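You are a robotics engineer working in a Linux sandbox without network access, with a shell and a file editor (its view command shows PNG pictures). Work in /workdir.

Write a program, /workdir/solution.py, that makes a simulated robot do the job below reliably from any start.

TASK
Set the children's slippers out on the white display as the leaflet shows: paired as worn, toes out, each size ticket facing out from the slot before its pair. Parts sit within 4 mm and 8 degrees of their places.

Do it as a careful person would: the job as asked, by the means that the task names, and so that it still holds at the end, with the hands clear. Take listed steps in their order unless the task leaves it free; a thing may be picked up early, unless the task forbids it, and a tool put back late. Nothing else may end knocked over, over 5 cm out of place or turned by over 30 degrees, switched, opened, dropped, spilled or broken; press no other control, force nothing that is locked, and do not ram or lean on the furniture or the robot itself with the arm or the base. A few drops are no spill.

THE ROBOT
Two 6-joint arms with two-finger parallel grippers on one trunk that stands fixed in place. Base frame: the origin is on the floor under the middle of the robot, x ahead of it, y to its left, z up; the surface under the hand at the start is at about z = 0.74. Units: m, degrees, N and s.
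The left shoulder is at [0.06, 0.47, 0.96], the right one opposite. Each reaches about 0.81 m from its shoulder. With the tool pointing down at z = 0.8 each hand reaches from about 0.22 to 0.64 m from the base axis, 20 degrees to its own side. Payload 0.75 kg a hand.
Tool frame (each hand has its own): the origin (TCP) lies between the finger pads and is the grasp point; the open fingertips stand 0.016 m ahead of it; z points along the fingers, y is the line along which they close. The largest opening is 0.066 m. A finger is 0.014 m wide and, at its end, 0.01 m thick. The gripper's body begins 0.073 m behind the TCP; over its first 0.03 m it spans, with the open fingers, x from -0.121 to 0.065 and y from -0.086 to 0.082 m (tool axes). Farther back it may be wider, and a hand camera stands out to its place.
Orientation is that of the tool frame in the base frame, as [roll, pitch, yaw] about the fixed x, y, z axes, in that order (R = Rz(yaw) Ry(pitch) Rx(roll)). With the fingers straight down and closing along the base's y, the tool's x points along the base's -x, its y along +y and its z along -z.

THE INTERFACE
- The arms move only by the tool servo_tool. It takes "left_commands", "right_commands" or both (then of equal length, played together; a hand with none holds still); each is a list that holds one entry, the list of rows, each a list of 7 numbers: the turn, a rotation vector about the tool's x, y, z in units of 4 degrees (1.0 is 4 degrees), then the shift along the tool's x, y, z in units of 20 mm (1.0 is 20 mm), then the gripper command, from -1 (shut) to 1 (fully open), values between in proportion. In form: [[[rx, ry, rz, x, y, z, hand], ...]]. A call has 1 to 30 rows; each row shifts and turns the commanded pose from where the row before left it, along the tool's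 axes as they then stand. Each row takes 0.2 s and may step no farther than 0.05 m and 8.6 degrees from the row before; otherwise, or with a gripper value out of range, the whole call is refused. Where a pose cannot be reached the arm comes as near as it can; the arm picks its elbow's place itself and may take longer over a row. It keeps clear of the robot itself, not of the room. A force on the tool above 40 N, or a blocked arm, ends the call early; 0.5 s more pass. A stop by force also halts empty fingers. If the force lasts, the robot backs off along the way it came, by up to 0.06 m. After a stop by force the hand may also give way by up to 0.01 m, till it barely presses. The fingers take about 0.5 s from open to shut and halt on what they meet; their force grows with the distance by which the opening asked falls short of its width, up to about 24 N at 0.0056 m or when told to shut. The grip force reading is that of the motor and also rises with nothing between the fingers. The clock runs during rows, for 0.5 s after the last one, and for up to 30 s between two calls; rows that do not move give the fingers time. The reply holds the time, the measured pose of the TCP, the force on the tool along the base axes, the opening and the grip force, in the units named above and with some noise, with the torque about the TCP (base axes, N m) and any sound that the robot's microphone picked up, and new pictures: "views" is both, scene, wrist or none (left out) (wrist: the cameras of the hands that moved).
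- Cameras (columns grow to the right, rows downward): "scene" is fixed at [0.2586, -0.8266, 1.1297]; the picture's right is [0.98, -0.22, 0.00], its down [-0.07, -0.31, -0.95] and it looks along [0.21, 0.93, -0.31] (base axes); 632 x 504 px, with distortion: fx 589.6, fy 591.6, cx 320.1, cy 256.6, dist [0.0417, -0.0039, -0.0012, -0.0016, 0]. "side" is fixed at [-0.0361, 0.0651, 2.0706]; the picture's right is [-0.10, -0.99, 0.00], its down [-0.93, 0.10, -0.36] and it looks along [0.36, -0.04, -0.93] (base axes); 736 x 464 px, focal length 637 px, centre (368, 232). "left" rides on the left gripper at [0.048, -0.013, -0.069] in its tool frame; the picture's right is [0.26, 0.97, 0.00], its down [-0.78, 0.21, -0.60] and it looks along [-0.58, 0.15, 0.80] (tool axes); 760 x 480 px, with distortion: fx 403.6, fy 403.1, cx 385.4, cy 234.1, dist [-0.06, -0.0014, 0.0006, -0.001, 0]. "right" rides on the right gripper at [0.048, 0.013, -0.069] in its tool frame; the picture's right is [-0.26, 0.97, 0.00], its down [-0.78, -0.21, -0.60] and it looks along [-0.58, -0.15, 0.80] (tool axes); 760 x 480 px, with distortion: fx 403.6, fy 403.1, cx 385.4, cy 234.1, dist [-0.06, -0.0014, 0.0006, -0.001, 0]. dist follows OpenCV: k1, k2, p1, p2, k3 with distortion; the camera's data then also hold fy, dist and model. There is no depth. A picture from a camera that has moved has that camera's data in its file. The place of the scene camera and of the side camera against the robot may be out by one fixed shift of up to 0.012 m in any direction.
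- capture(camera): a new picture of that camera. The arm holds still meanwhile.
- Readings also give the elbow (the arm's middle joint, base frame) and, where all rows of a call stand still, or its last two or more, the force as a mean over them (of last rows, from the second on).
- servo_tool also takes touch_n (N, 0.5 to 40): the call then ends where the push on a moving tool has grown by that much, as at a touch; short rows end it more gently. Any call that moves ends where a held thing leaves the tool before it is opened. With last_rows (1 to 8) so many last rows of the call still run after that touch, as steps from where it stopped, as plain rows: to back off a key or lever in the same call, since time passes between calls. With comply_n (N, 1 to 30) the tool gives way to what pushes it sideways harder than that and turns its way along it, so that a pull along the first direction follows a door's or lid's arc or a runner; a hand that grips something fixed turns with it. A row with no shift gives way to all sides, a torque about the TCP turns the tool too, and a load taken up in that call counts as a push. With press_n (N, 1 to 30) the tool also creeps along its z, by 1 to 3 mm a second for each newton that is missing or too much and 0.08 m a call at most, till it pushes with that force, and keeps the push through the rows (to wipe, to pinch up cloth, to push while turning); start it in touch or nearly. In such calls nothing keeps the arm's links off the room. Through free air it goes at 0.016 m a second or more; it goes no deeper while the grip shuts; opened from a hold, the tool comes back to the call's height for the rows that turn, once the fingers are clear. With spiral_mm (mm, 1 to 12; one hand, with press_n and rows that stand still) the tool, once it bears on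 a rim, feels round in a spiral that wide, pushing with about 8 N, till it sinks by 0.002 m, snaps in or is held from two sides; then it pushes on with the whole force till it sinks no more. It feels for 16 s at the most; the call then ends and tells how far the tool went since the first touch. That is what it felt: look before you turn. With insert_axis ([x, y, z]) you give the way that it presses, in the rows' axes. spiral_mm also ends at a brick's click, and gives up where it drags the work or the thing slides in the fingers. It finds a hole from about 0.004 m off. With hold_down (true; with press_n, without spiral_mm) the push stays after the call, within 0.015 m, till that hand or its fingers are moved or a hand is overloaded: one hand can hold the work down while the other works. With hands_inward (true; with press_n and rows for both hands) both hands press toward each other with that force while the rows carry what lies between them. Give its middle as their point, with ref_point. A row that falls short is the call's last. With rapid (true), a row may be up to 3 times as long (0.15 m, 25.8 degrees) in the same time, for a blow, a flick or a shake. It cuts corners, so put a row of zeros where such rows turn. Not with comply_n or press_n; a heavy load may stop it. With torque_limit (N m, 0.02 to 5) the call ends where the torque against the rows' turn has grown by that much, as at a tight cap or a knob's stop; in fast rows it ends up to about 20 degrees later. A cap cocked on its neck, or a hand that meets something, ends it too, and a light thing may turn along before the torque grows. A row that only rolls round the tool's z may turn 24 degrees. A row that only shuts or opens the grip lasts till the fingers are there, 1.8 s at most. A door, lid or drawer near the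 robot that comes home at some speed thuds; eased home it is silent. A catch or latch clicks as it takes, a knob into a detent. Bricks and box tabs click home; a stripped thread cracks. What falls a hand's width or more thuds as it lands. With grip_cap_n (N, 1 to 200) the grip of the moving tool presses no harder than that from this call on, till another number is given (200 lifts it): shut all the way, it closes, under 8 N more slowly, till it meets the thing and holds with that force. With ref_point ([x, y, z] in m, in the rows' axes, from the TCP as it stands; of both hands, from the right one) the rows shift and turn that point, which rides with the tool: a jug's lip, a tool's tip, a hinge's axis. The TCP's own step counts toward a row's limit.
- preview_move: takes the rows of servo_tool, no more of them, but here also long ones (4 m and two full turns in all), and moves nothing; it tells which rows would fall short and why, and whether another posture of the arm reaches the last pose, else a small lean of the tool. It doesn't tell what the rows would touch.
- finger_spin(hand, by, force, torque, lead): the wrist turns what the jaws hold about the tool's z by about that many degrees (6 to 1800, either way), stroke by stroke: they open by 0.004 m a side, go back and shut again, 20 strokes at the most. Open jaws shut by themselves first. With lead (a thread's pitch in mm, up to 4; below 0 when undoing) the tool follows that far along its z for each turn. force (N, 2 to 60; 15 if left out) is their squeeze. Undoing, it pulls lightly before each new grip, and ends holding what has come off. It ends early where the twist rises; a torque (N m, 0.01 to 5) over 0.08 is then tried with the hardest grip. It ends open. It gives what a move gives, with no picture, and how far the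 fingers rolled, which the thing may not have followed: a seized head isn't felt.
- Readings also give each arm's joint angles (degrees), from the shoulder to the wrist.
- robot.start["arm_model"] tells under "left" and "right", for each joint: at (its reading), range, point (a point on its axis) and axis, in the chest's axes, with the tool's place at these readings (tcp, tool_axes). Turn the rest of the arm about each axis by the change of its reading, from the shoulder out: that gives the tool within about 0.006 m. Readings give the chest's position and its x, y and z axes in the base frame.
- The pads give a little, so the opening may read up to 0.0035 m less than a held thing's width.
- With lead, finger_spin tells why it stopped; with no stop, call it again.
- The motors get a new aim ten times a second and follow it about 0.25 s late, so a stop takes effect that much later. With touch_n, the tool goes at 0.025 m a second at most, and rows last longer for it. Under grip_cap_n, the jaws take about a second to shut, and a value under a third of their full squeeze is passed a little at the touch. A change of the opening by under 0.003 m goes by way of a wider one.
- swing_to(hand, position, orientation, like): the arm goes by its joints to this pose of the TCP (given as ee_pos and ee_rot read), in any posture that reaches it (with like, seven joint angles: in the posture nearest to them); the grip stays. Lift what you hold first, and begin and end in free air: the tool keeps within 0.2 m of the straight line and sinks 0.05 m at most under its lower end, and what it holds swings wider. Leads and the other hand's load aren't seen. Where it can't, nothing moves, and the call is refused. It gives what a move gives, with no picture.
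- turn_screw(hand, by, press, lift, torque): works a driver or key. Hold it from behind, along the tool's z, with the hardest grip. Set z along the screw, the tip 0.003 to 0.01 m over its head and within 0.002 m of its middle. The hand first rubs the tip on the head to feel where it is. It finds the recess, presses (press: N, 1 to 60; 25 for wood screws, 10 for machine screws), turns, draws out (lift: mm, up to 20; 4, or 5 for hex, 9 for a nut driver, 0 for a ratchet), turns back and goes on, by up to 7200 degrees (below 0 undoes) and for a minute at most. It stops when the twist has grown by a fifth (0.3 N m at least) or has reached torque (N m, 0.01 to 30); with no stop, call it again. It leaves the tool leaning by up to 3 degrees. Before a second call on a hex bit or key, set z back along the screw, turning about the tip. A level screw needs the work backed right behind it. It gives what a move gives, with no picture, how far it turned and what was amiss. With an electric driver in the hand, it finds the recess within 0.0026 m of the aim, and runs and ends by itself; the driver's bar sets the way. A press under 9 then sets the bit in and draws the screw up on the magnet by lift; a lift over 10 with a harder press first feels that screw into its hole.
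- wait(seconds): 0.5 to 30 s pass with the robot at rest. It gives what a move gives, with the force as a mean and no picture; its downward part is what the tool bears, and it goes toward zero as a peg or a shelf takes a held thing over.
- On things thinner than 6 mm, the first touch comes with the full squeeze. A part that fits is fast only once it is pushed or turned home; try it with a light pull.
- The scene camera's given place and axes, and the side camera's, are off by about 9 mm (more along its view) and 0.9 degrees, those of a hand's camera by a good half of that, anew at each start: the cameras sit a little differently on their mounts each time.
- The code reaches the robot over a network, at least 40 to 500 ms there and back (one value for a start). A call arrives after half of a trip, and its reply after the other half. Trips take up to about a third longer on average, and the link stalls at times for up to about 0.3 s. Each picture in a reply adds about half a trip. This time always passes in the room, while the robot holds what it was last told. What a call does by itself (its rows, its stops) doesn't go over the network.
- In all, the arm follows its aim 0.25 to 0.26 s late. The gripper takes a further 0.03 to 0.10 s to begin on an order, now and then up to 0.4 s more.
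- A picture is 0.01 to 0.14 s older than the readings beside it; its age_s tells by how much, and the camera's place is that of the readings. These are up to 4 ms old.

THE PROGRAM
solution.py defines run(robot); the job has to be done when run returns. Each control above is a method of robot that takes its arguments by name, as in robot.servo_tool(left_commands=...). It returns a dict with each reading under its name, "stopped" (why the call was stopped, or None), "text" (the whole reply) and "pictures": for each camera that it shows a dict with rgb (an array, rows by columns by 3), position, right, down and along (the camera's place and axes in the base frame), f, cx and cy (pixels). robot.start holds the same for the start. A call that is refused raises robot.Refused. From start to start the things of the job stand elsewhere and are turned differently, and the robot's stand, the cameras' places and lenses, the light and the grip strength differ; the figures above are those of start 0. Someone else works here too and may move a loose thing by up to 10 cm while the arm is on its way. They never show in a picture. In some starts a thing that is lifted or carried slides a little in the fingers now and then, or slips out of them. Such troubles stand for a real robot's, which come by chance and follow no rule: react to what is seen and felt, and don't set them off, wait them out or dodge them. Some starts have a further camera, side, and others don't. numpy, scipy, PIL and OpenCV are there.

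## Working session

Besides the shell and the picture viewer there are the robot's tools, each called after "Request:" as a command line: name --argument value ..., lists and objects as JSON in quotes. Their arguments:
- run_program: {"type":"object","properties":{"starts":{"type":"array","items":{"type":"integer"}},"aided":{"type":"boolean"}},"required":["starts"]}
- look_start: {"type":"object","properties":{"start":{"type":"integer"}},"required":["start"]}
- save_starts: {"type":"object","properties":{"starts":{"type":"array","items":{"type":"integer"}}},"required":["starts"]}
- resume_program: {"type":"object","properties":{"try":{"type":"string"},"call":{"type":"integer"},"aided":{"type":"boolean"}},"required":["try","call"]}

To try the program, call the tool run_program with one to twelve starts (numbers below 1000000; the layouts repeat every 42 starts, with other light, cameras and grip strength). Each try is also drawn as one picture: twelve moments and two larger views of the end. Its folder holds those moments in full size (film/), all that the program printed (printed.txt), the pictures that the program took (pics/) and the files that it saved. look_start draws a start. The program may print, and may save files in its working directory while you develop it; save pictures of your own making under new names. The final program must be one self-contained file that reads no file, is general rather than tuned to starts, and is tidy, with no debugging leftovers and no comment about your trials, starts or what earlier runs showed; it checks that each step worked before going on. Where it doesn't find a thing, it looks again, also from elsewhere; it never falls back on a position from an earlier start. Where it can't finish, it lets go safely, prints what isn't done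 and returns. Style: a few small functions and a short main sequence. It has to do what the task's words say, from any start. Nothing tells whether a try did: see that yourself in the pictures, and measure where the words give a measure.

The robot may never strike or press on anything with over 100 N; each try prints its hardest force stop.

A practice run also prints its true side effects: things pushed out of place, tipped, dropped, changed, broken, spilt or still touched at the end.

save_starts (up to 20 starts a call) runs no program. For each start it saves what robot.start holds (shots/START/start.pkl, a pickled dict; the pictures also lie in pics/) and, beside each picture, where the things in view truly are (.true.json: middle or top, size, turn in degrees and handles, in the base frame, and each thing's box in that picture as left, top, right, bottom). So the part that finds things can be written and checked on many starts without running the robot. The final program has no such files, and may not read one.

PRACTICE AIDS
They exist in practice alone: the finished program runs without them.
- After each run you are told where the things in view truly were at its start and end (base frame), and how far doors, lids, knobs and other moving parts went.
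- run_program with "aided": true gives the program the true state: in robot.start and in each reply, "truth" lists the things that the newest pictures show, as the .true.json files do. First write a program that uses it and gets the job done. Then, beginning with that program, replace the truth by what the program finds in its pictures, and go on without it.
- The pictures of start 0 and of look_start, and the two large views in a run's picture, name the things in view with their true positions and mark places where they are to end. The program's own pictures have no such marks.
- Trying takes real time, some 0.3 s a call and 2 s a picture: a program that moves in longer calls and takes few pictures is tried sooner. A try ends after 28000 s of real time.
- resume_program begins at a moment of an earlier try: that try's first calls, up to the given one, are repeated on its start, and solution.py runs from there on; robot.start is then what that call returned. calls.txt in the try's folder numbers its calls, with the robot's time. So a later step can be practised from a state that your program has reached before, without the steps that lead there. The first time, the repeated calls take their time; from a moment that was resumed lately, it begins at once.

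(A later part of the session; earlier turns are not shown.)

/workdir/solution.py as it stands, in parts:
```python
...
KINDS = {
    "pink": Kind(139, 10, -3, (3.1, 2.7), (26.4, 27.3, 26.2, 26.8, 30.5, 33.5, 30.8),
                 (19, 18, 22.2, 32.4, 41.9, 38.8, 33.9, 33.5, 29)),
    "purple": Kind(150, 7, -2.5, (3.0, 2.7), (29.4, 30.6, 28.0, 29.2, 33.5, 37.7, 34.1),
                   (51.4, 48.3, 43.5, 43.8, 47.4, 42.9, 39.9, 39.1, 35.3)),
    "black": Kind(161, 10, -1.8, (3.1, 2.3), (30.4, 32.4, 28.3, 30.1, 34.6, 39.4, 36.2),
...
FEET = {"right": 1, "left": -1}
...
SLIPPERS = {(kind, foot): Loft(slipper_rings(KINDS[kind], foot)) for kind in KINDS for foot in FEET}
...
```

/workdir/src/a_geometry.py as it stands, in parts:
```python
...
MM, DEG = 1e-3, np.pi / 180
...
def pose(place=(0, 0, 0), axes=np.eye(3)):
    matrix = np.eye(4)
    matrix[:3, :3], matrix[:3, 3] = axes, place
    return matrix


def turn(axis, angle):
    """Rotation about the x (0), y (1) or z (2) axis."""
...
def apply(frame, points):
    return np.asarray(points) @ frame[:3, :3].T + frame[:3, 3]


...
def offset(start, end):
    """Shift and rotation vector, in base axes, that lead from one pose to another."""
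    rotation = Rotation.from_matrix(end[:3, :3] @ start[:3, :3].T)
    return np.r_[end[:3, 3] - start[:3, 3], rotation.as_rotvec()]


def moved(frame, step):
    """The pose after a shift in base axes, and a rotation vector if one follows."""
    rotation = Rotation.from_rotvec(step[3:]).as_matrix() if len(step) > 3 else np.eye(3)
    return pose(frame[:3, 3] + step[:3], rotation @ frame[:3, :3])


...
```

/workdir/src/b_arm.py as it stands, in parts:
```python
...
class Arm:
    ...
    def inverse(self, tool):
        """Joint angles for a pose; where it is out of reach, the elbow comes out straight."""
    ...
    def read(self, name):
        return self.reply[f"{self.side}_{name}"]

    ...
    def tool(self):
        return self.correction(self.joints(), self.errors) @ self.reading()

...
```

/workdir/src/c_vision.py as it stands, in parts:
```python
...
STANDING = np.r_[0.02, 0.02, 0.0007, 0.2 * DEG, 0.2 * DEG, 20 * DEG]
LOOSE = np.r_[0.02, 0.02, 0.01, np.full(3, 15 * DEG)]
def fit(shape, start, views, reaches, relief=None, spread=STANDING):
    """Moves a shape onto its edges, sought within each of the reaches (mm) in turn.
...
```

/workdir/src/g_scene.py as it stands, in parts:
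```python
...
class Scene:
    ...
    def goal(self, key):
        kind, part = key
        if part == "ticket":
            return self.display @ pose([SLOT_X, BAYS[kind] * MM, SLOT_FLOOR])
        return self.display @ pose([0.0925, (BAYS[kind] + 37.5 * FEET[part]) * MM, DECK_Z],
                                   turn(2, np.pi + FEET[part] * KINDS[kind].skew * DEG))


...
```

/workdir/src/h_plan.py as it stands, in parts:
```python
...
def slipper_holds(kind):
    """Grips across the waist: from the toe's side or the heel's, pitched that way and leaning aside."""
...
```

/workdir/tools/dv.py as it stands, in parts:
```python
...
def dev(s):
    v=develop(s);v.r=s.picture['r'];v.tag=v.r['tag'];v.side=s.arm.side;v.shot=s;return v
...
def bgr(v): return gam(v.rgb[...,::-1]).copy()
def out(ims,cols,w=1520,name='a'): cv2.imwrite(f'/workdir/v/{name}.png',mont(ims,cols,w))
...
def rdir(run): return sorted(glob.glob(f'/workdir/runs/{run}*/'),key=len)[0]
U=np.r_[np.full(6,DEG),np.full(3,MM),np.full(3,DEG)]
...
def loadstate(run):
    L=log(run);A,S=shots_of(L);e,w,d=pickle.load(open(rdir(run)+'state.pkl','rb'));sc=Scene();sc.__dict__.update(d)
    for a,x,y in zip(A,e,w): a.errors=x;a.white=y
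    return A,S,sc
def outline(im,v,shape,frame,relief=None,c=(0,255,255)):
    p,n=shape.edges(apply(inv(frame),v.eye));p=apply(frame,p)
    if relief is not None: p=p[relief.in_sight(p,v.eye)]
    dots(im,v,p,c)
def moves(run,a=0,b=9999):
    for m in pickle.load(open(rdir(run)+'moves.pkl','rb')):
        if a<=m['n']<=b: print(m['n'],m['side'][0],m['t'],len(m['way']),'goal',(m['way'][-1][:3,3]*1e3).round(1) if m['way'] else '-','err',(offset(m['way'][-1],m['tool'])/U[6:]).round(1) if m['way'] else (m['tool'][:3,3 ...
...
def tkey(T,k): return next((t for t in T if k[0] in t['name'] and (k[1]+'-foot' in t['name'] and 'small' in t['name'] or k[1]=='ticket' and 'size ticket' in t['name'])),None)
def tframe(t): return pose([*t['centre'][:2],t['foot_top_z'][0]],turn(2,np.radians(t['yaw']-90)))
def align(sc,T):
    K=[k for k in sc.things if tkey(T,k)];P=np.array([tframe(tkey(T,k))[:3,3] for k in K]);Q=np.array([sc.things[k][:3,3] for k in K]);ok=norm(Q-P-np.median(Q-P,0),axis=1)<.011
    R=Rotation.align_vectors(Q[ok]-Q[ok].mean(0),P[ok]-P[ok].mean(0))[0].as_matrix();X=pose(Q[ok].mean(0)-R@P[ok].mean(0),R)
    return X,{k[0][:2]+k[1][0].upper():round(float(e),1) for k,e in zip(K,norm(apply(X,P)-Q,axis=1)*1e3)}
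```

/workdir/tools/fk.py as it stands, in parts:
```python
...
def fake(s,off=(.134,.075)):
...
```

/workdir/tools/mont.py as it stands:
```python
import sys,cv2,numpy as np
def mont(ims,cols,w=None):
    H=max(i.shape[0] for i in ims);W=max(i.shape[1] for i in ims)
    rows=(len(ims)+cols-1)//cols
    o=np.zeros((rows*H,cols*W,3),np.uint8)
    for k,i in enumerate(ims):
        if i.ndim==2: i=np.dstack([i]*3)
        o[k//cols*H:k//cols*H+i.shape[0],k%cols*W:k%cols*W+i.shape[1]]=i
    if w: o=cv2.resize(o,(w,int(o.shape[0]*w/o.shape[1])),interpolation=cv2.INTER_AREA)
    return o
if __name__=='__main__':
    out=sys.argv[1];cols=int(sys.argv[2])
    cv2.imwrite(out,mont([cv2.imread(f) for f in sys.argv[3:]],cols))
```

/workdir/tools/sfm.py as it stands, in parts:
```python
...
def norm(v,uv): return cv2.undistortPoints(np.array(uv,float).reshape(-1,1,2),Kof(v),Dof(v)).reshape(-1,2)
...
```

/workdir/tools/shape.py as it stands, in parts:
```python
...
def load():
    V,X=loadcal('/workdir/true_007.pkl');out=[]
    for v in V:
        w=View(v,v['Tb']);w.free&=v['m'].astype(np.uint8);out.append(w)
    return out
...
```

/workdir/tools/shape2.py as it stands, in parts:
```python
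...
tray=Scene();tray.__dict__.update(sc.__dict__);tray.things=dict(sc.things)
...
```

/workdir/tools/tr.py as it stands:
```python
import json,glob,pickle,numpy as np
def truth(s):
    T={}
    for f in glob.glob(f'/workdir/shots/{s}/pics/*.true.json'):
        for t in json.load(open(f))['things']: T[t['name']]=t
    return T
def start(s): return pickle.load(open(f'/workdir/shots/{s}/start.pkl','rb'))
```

View /workdir/v/t16a.png

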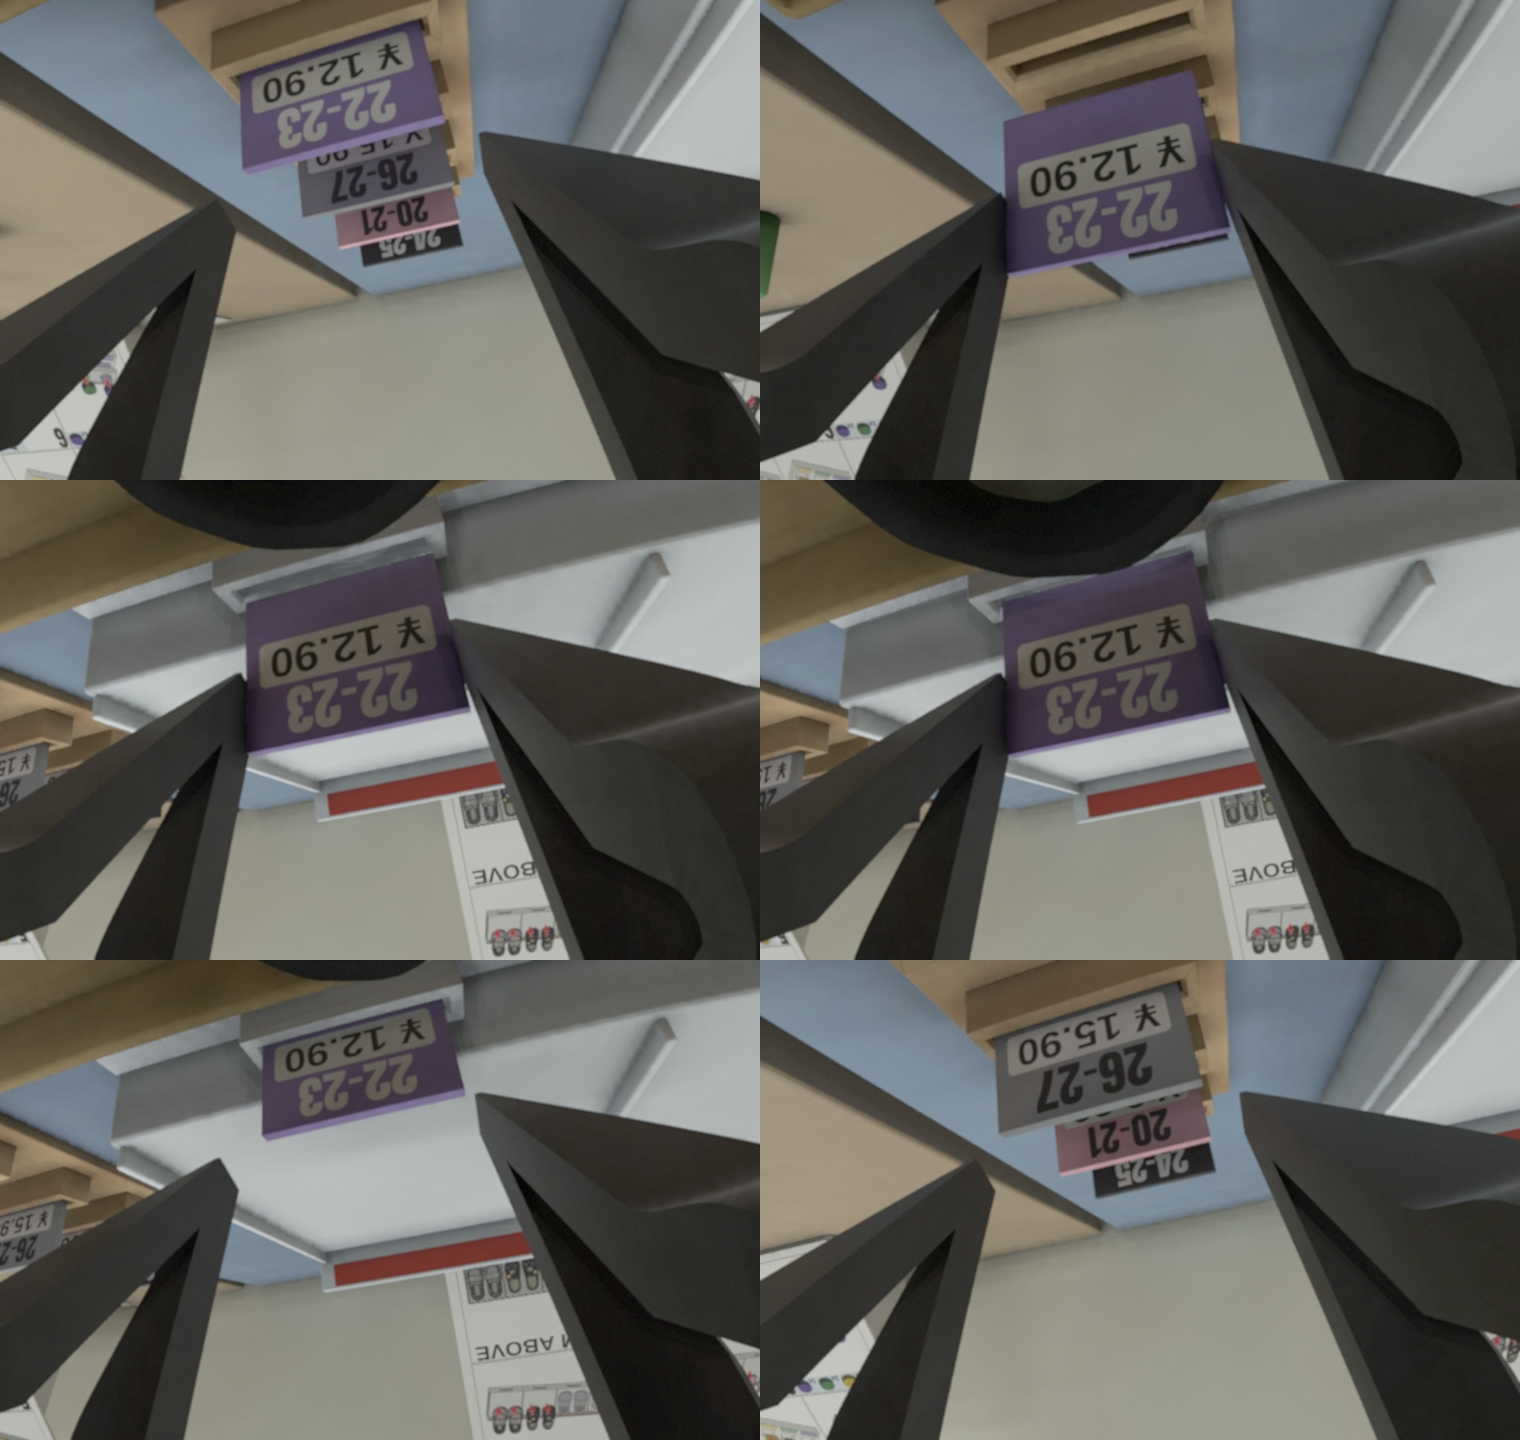

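```bash
cd /workdir && cat > /tmp/a.py <<'E'
exec(open('/workdir/tools/fk.py').read())
print([ (j['range']) for j in start(0)['arm_model']['left']['joints']] if 'joints' in start(0)['arm_model']['left'] else start(0)['arm_model']['left'])
rows=[]
for s in range(42):
    S,A=fake(s)
    worst=0
    o=[]
    for k in S.things:
        if k not in SLIPPERS: continue
        g=S.goal(k);best=None
        for a in A:
            for h in slipper_holds(k[0]):
                z=h.frame[:3,2];p=round(np.degrees(np.arcsin(-z[0])));l=round(np.degrees(np.arctan2(z[1],-z[2])))
                if p==42 and abs(l)<=13:
                    w=norm((g@h.frame@pose([0,0,-.2]))[:3,3]-a.shoulder)
                    if best is None or w<best[0]: best=(w,a.side[0],(a.inverse(g@h.frame)/DEG)[1:3].round())
        o.append((best[0],k[0][:2]+k[1][0],best[1],best[2]))
    o.sort(key=lambda e:-e[0]);rows.append((o[0][0],s,S.tray[:2,3].round(3),[(round(e[0],3),)+e[1:] for e in o[:2]]))
for r in sorted(rows,key=lambda r:-r[0])[:16]: print(r[1:])
print()
for run in ('019_start11','019_start32'):
    M=pickle.load(open(rdir(run)+'moves.pkl','rb'))
    for i,m in enumerate(M):
        if m['stopped']: print(run);moves(run,m['n']-1,m['n']+8)
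E
python3 /tmp/a.py
```

```text
{'at': [52.16, 17.68, 0.0, 67.43, 0.15, 95.88, 51.89], 'range': [[-175.0, 175.0], [-104.0, 70.0], [0.0, 0.0], [2.0, 178.0], [-175.0, 175.0], [-105.0, 126.0], [-175.0, 175.0]], 'point': [[0.06, 0.47, -0.048], [0.06, 0.47, 0.0], [0.06, 0.47, 0.0], [0.1507, 0.3533, 0.2678], [0.2729, 0.1959, 0.2848], [0.3341, 0.1172, 0.2934], [0.3327, 0.1185, 0.1886]], 'axis': [[0.0, 0.0, -1.0], [0.7897, 0.6135, 0.0], [0.0, 0.0, 0.0], [0.7897, 0.6135, 0.0], [-0.6112, 0.7868, -0.0854], [0.7899, 0.6133, -0.0026], [0.0126, -0.012, 0.9999]], 'slides': [False, False, False, False, False, False, False], 'tcp': [0.3316, 0.1196, 0.0937], 'tool_axes': [[-0.9999, 0.0041, 0.0118], [0.0042, 0.9999, 0.0119], [-0.0118, 0.012, -0.9999]]}
(21, array([0.44, 0.06]), [(np.float64(0.62), 'bll', 'l', array([79., 11.])), (np.float64(0.599), 'grr', 'r', array([70., 29.]))])
(7, array([0.43, 0.06]), [(np.float64(0.615), 'bll', 'l', array([79., 11.])), (np.float64(0.588), 'grr', 'r', array([65., 40.]))])
(36, array([0.43, 0.01]), [(np.float64(0.603), 'bll', 'r', array([74., 22.])), (np.float64(0.6), 'blr', 'l', array([71., 28.]))])
(20, array([0.38, 0.04]), [(np.float64(0.591), 'bll', 'r', array([67., 36.])), (np.float64(0.542), 'grr', 'r', array([53., 65.]))])
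(31, array([ 0.39, -0.05]), [(np.float64(0.591), 'blr', 'r', array([67., 37.])), (np.float64(0.556), 'pul', 'l', array([57., 58.]))])
(1, array([ 0.38, -0.04]), [(np.float64(0.591), 'blr', 'l', array([67., 37.])), (np.float64(0.537), 'pul', 'l', array([52., 67.]))])
(29, array([ 0.38, -0.04]), [(np.float64(0.591), 'blr', 'l', array([67., 37.])), (np.float64(0.537), 'pul', 'l', array([52., 67.]))])
(27, array([0.42, 0.01]), [(np.float64(0.589), 'bll', 'r', array([66., 38.])), (np.float64(0.588), 'blr', 'l', array([65., 40.]))])
(8, array([ 0.38, -0.04]), [(np.float64(0.587), 'blr', 'l', array([65., 40.])), (np.float64(0.533), 'pul', 'l', array([52., 68.]))])
(25, array([0.38, 0.05]), [(np.float64(0.583), 'bll', 'l', array([64., 43.])), (np.float64(0.545), 'grr', 'r', array([53., 63.]))])
(10, array([0.37, 0.04]), [(np.float64(0.583), 'bll', 'r', array([64., 43.])), (np.float64(0.532), 'grr', 'r', array([51., 69.]))])
(5, array([ 0.38, -0.03]), [(np.float64(0.581), 'blr', 'l', array([63., 44.])), (np.float64(0.539), 'bll', 'r', array([53., 66.]))])
(16, array([0.38, 0.03]), [(np.float64(0.579), 'bll', 'r', array([62., 46.])), (np.float64(0.549), 'blr', 'l', array([54., 62.]))])
(40, array([0.39, 0.09]), [(np.float64(0.579), 'grr', 'r', array([62., 46.])), (np.float64(0.562), 'bll', 'l', array([58., 55.]))])
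(24, array([0.38, 0.02]), [(np.float64(0.578), 'bll', 'r', array([62., 46.])), (np.float64(0.552), 'blr', 'l', array([55., 60.]))])
(38, array([0.39, 0.02]), [(np.float64(0.578), 'bll', 'r', array([62., 46.])), (np.float64(0.56), 'blr', 'l', array([57., 56.]))])

019_start11
101 l 193.5 0 goal - err [361.1  74.  776.2] lead [-0.2  0.2 -0.1  0.   0.4 -0.2] F [2.3, -3.6, 0.1] 0.0573 
102 l 195.7 16 goal [592.1 154.4 845.9] err [-218.8  -84.4  -10.1    1.7    1.     0.1] lead [0. 0. 0. 0. 0. 0.] F [6.1, -10.3, -2.5] 0.0 stopped in row 8 (left hand): the held thing left the tool; 
019_start32
141 r 263.7 0 goal - err [ 371.  -193.   786.2] lead [-0.1  0.1 -0.1 -0.   0.3 -0.1] F [-3.8, -4.8, 3.7] 0.0583 
142 r 267.0 27 goal [595.8 -45.6 857. ] err [-139.6  -79.8    6.8   -1.8   -1.9   -2.5] lead [0. 0. 0. 0. 0. 0.] F [5.0, 6.8, -2.7] 0.0268 stopped in row 13 (right hand): the held thing left the tool
```

```bash
cd /workdir && cat > /tmp/a.py <<'E'
exec(open('/workdir/tools/dv.py').read())
ims=[]
for run in ('021_start0','021_start17','019_start11','019_start32'):
    A,S,sc=loadstate(run);V=[dev(s) for s in S[26:]]
    X=align(sc,{t['name']:t for s in S[:26] for t in s.picture['r']['truth'] or []}.values())[0]
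    for v in V:
        if v.tag in('hover','held'):
            T=v.r['truth'];c=[(norm(apply(X,tframe(tkey(T,k))[:3,3])-(v.tool@pose([0,0,.1 if v.tag=='hover' else .03]))[:3,3]),k) for k in SLIPPERS if tkey(T,k)]
            k=min(c)[1];f0=X@tframe(tkey(T,k))@pose(axes=turn(2,FEET[k[1]]*KINDS[k[0]].skew*DEG))
            f=fit(SLIPPERS[k],f0,[v],(7,4,2.5,1.5),None,STANDING if v.tag=='hover' else LOOSE)
            g=[fit(SLIPPERS[k],moved(f0,np.array(d)*MM),[v],(7,4,2.5,1.5),None,STANDING if v.tag=='hover' else LOOSE) for d in((6,0,0),(0,5,0),(25,0,0),(0,20,0))]
            print(run,v.tag,k,'%.2f/%d'%f[1:],(offset(f0,f.frame)/U[6:]).round(1),[('%.2f %.1f'%(x.support,norm(offset(x.frame,f.frame)[:3])*1e3)) for x in g])
            if len(ims)<8: im=bgr(v);outline(im,v,SLIPPERS[k],f.frame);ims.append(im)
out(ims,2,1300,'hov1')
E
python3 /tmp/a.py
```

```text
021_start0 hover ('purple', 'left') 0.75/68 [ 1.3 -0.8  0.  -0.   0.  -2.7] ['0.75 0.1', '0.35 5.2', '0.40 27.1', '0.41 22.9']
021_start0 held ('purple', 'left') 0.68/63 [-1.7 -1.6  1.2 -1.8 -0.7 -3.3] ['0.68 0.6', '0.46 9.5', '0.61 9.1', '0.23 18.3']
021_start0 hover ('pink', 'right') 0.70/76 [ 2.2 -0.5 -0.  -0.   0.   1.6] ['0.71 0.1', '0.74 1.7', '0.55 15.4', '0.24 22.4']
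021_start0 held ('pink', 'right') 0.70/87 [ 2.7 -0.6  0.3 -3.   3.4  3.9] ['0.66 1.7', '0.60 10.3', '0.23 16.7', '0.36 16.6']
021_start0 hover ('black', 'right') 0.68/64 [ 2.1  0.3 -0.  -0.   0.   2.2] ['0.67 0.4', '0.67 0.2', '0.67 3.5', '0.42 18.3']
021_start0 held ('black', 'right') 0.62/54 [-1.  -0.8  0.8  0.3  0.6  1.5] ['0.65 0.2', '0.65 8.2', '0.55 27.4', '0.36 20.6']
021_start0 hover ('grey', 'right') 0.65/65 [-2.7 -0.8  0.   0.   0.   1.6] ['0.58 7.4', '0.49 6.0', '0.56 28.3', '0.38 20.0']
021_start0 held ('grey', 'right') 0.72/52 [-1.3  0.1 -0.7  2.7 -3.1  3.3] ['0.71 7.5', '0.65 10.9', '0.71 20.2', '0.34 18.2']
021_start0 hover ('grey', 'right') 0.65/58 [ 2.3  0.3 -0.  -0.   0.   1.1] ['0.64 3.9', '0.68 0.5', '0.45 21.3', '0.36 16.4']
021_start0 held ('grey', 'right') 0.62/39 [-6.3  0.3  0.3 -2.  -1.6 -0.3] ['0.67 12.9', '0.62 10.4', '0.69 31.4', '0.48 15.5']
021_start17 hover ('purple', 'left') 0.71/64 [ 1.2  0.7 -0.  -0.   0.  -2. ] ['0.65 3.4', '0.71 0.5', '0.58 13.9', '0.35 19.9']
021_start17 held ('purple', 'left') 0.71/56 [ 4.3 -0.   0.2 -2.1  0.9 -2.6] ['0.70 0.9', '0.69 0.3', '0.53 17.4', '0.35 17.9']
021_start17 hover ('pink', 'right') 0.70/69 [ 1.6  0.9 -0.  -0.   0.   0.1] ['0.69 0.2', '0.70 0.9', '0.49 16.3', '0.26 22.3']
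021_start17 held ('pink', 'right') 0.65/77 [ 2.1 -1.  -0.3 -7.4 -0.3  2.1] ['0.65 0.3', '0.65 10.0', '0.40 16.5', '0.35 20.7']
021_start17 hover ('black', 'right') 0.72/65 [ 1.   1.   0.1 -0.   0.   2.6] ['0.73 0.2', '0.73 0.2', '0.72 1.3', '0.32 19.8']
021_start17 held ('black', 'right') 0.61/61 [0.3 1.8 1.4 4.1 0.2 1.7] ['0.59 1.1', '0.61 2.9', '0.62 14.0', '0.29 15.1']
021_start17 hover ('grey', 'right') 0.67/60 [-3.5 -1.   0.  -0.  -0.   0.6] ['0.62 7.7', '0.51 5.4', '0.67 28.6', '0.33 21.5']
021_start17 held ('grey', 'right') 0.69/46 [ 1.2 -0.4 -0.1 -1.6 -0.9 -0.2] ['0.71 6.1', '0.71 3.4', '0.74 20.0', '0.41 19.7']
021_start17 hover ('grey', 'right') 0.71/59 [ 2.3  1.  -0.1 -0.   0.  -0.2] ['0.71 0.8', '0.68 0.8', '0.49 22.6', '0.47 17.4']
019_start11 hover ('purple', 'left') 0.71/67 [ 2.3 -0.1 -0.  -0.   0.  -2.2] ['0.70 0.1', '0.69 0.1', '0.59 10.2', '0.35 21.3']
019_start32 hover ('purple', 'left') 0.73/67 [ 2.  -1.5  0.  -0.   0.  -2.2] ['0.75 0.5', '0.36 5.3', '0.47 24.2', '0.41 23.3']
019_start32 held ('purple', 'left') 0.58/59 [-0.8 -1.7  1.5 -1.1  0.5 -3.2] ['0.59 1.1', '0.44 3.6', '0.55 14.0', '0.17 24.0']
019_start32 hover ('pink', 'right') 0.69/73 [ 1.7 -1.  -0.  -0.   0.   1.5] ['0.67 0.3', '0.73 1.8', '0.52 15.6', '0.30 23.5']
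019_start32 held ('pink', 'right') 0.66/81 [ 1.6 -1.3  0.3 -0.1  2.8  3.4] ['0.68 2.0', '0.62 10.9', '0.39 16.8', '0.38 17.6']
019_start32 hover ('black', 'right') 0.74/58 [ 5.6  0.1  0.1 -0.   0.   2. ] ['0.74 0.3', '0.72 0.1', '0.63 12.3', '0.20 18.5']
```

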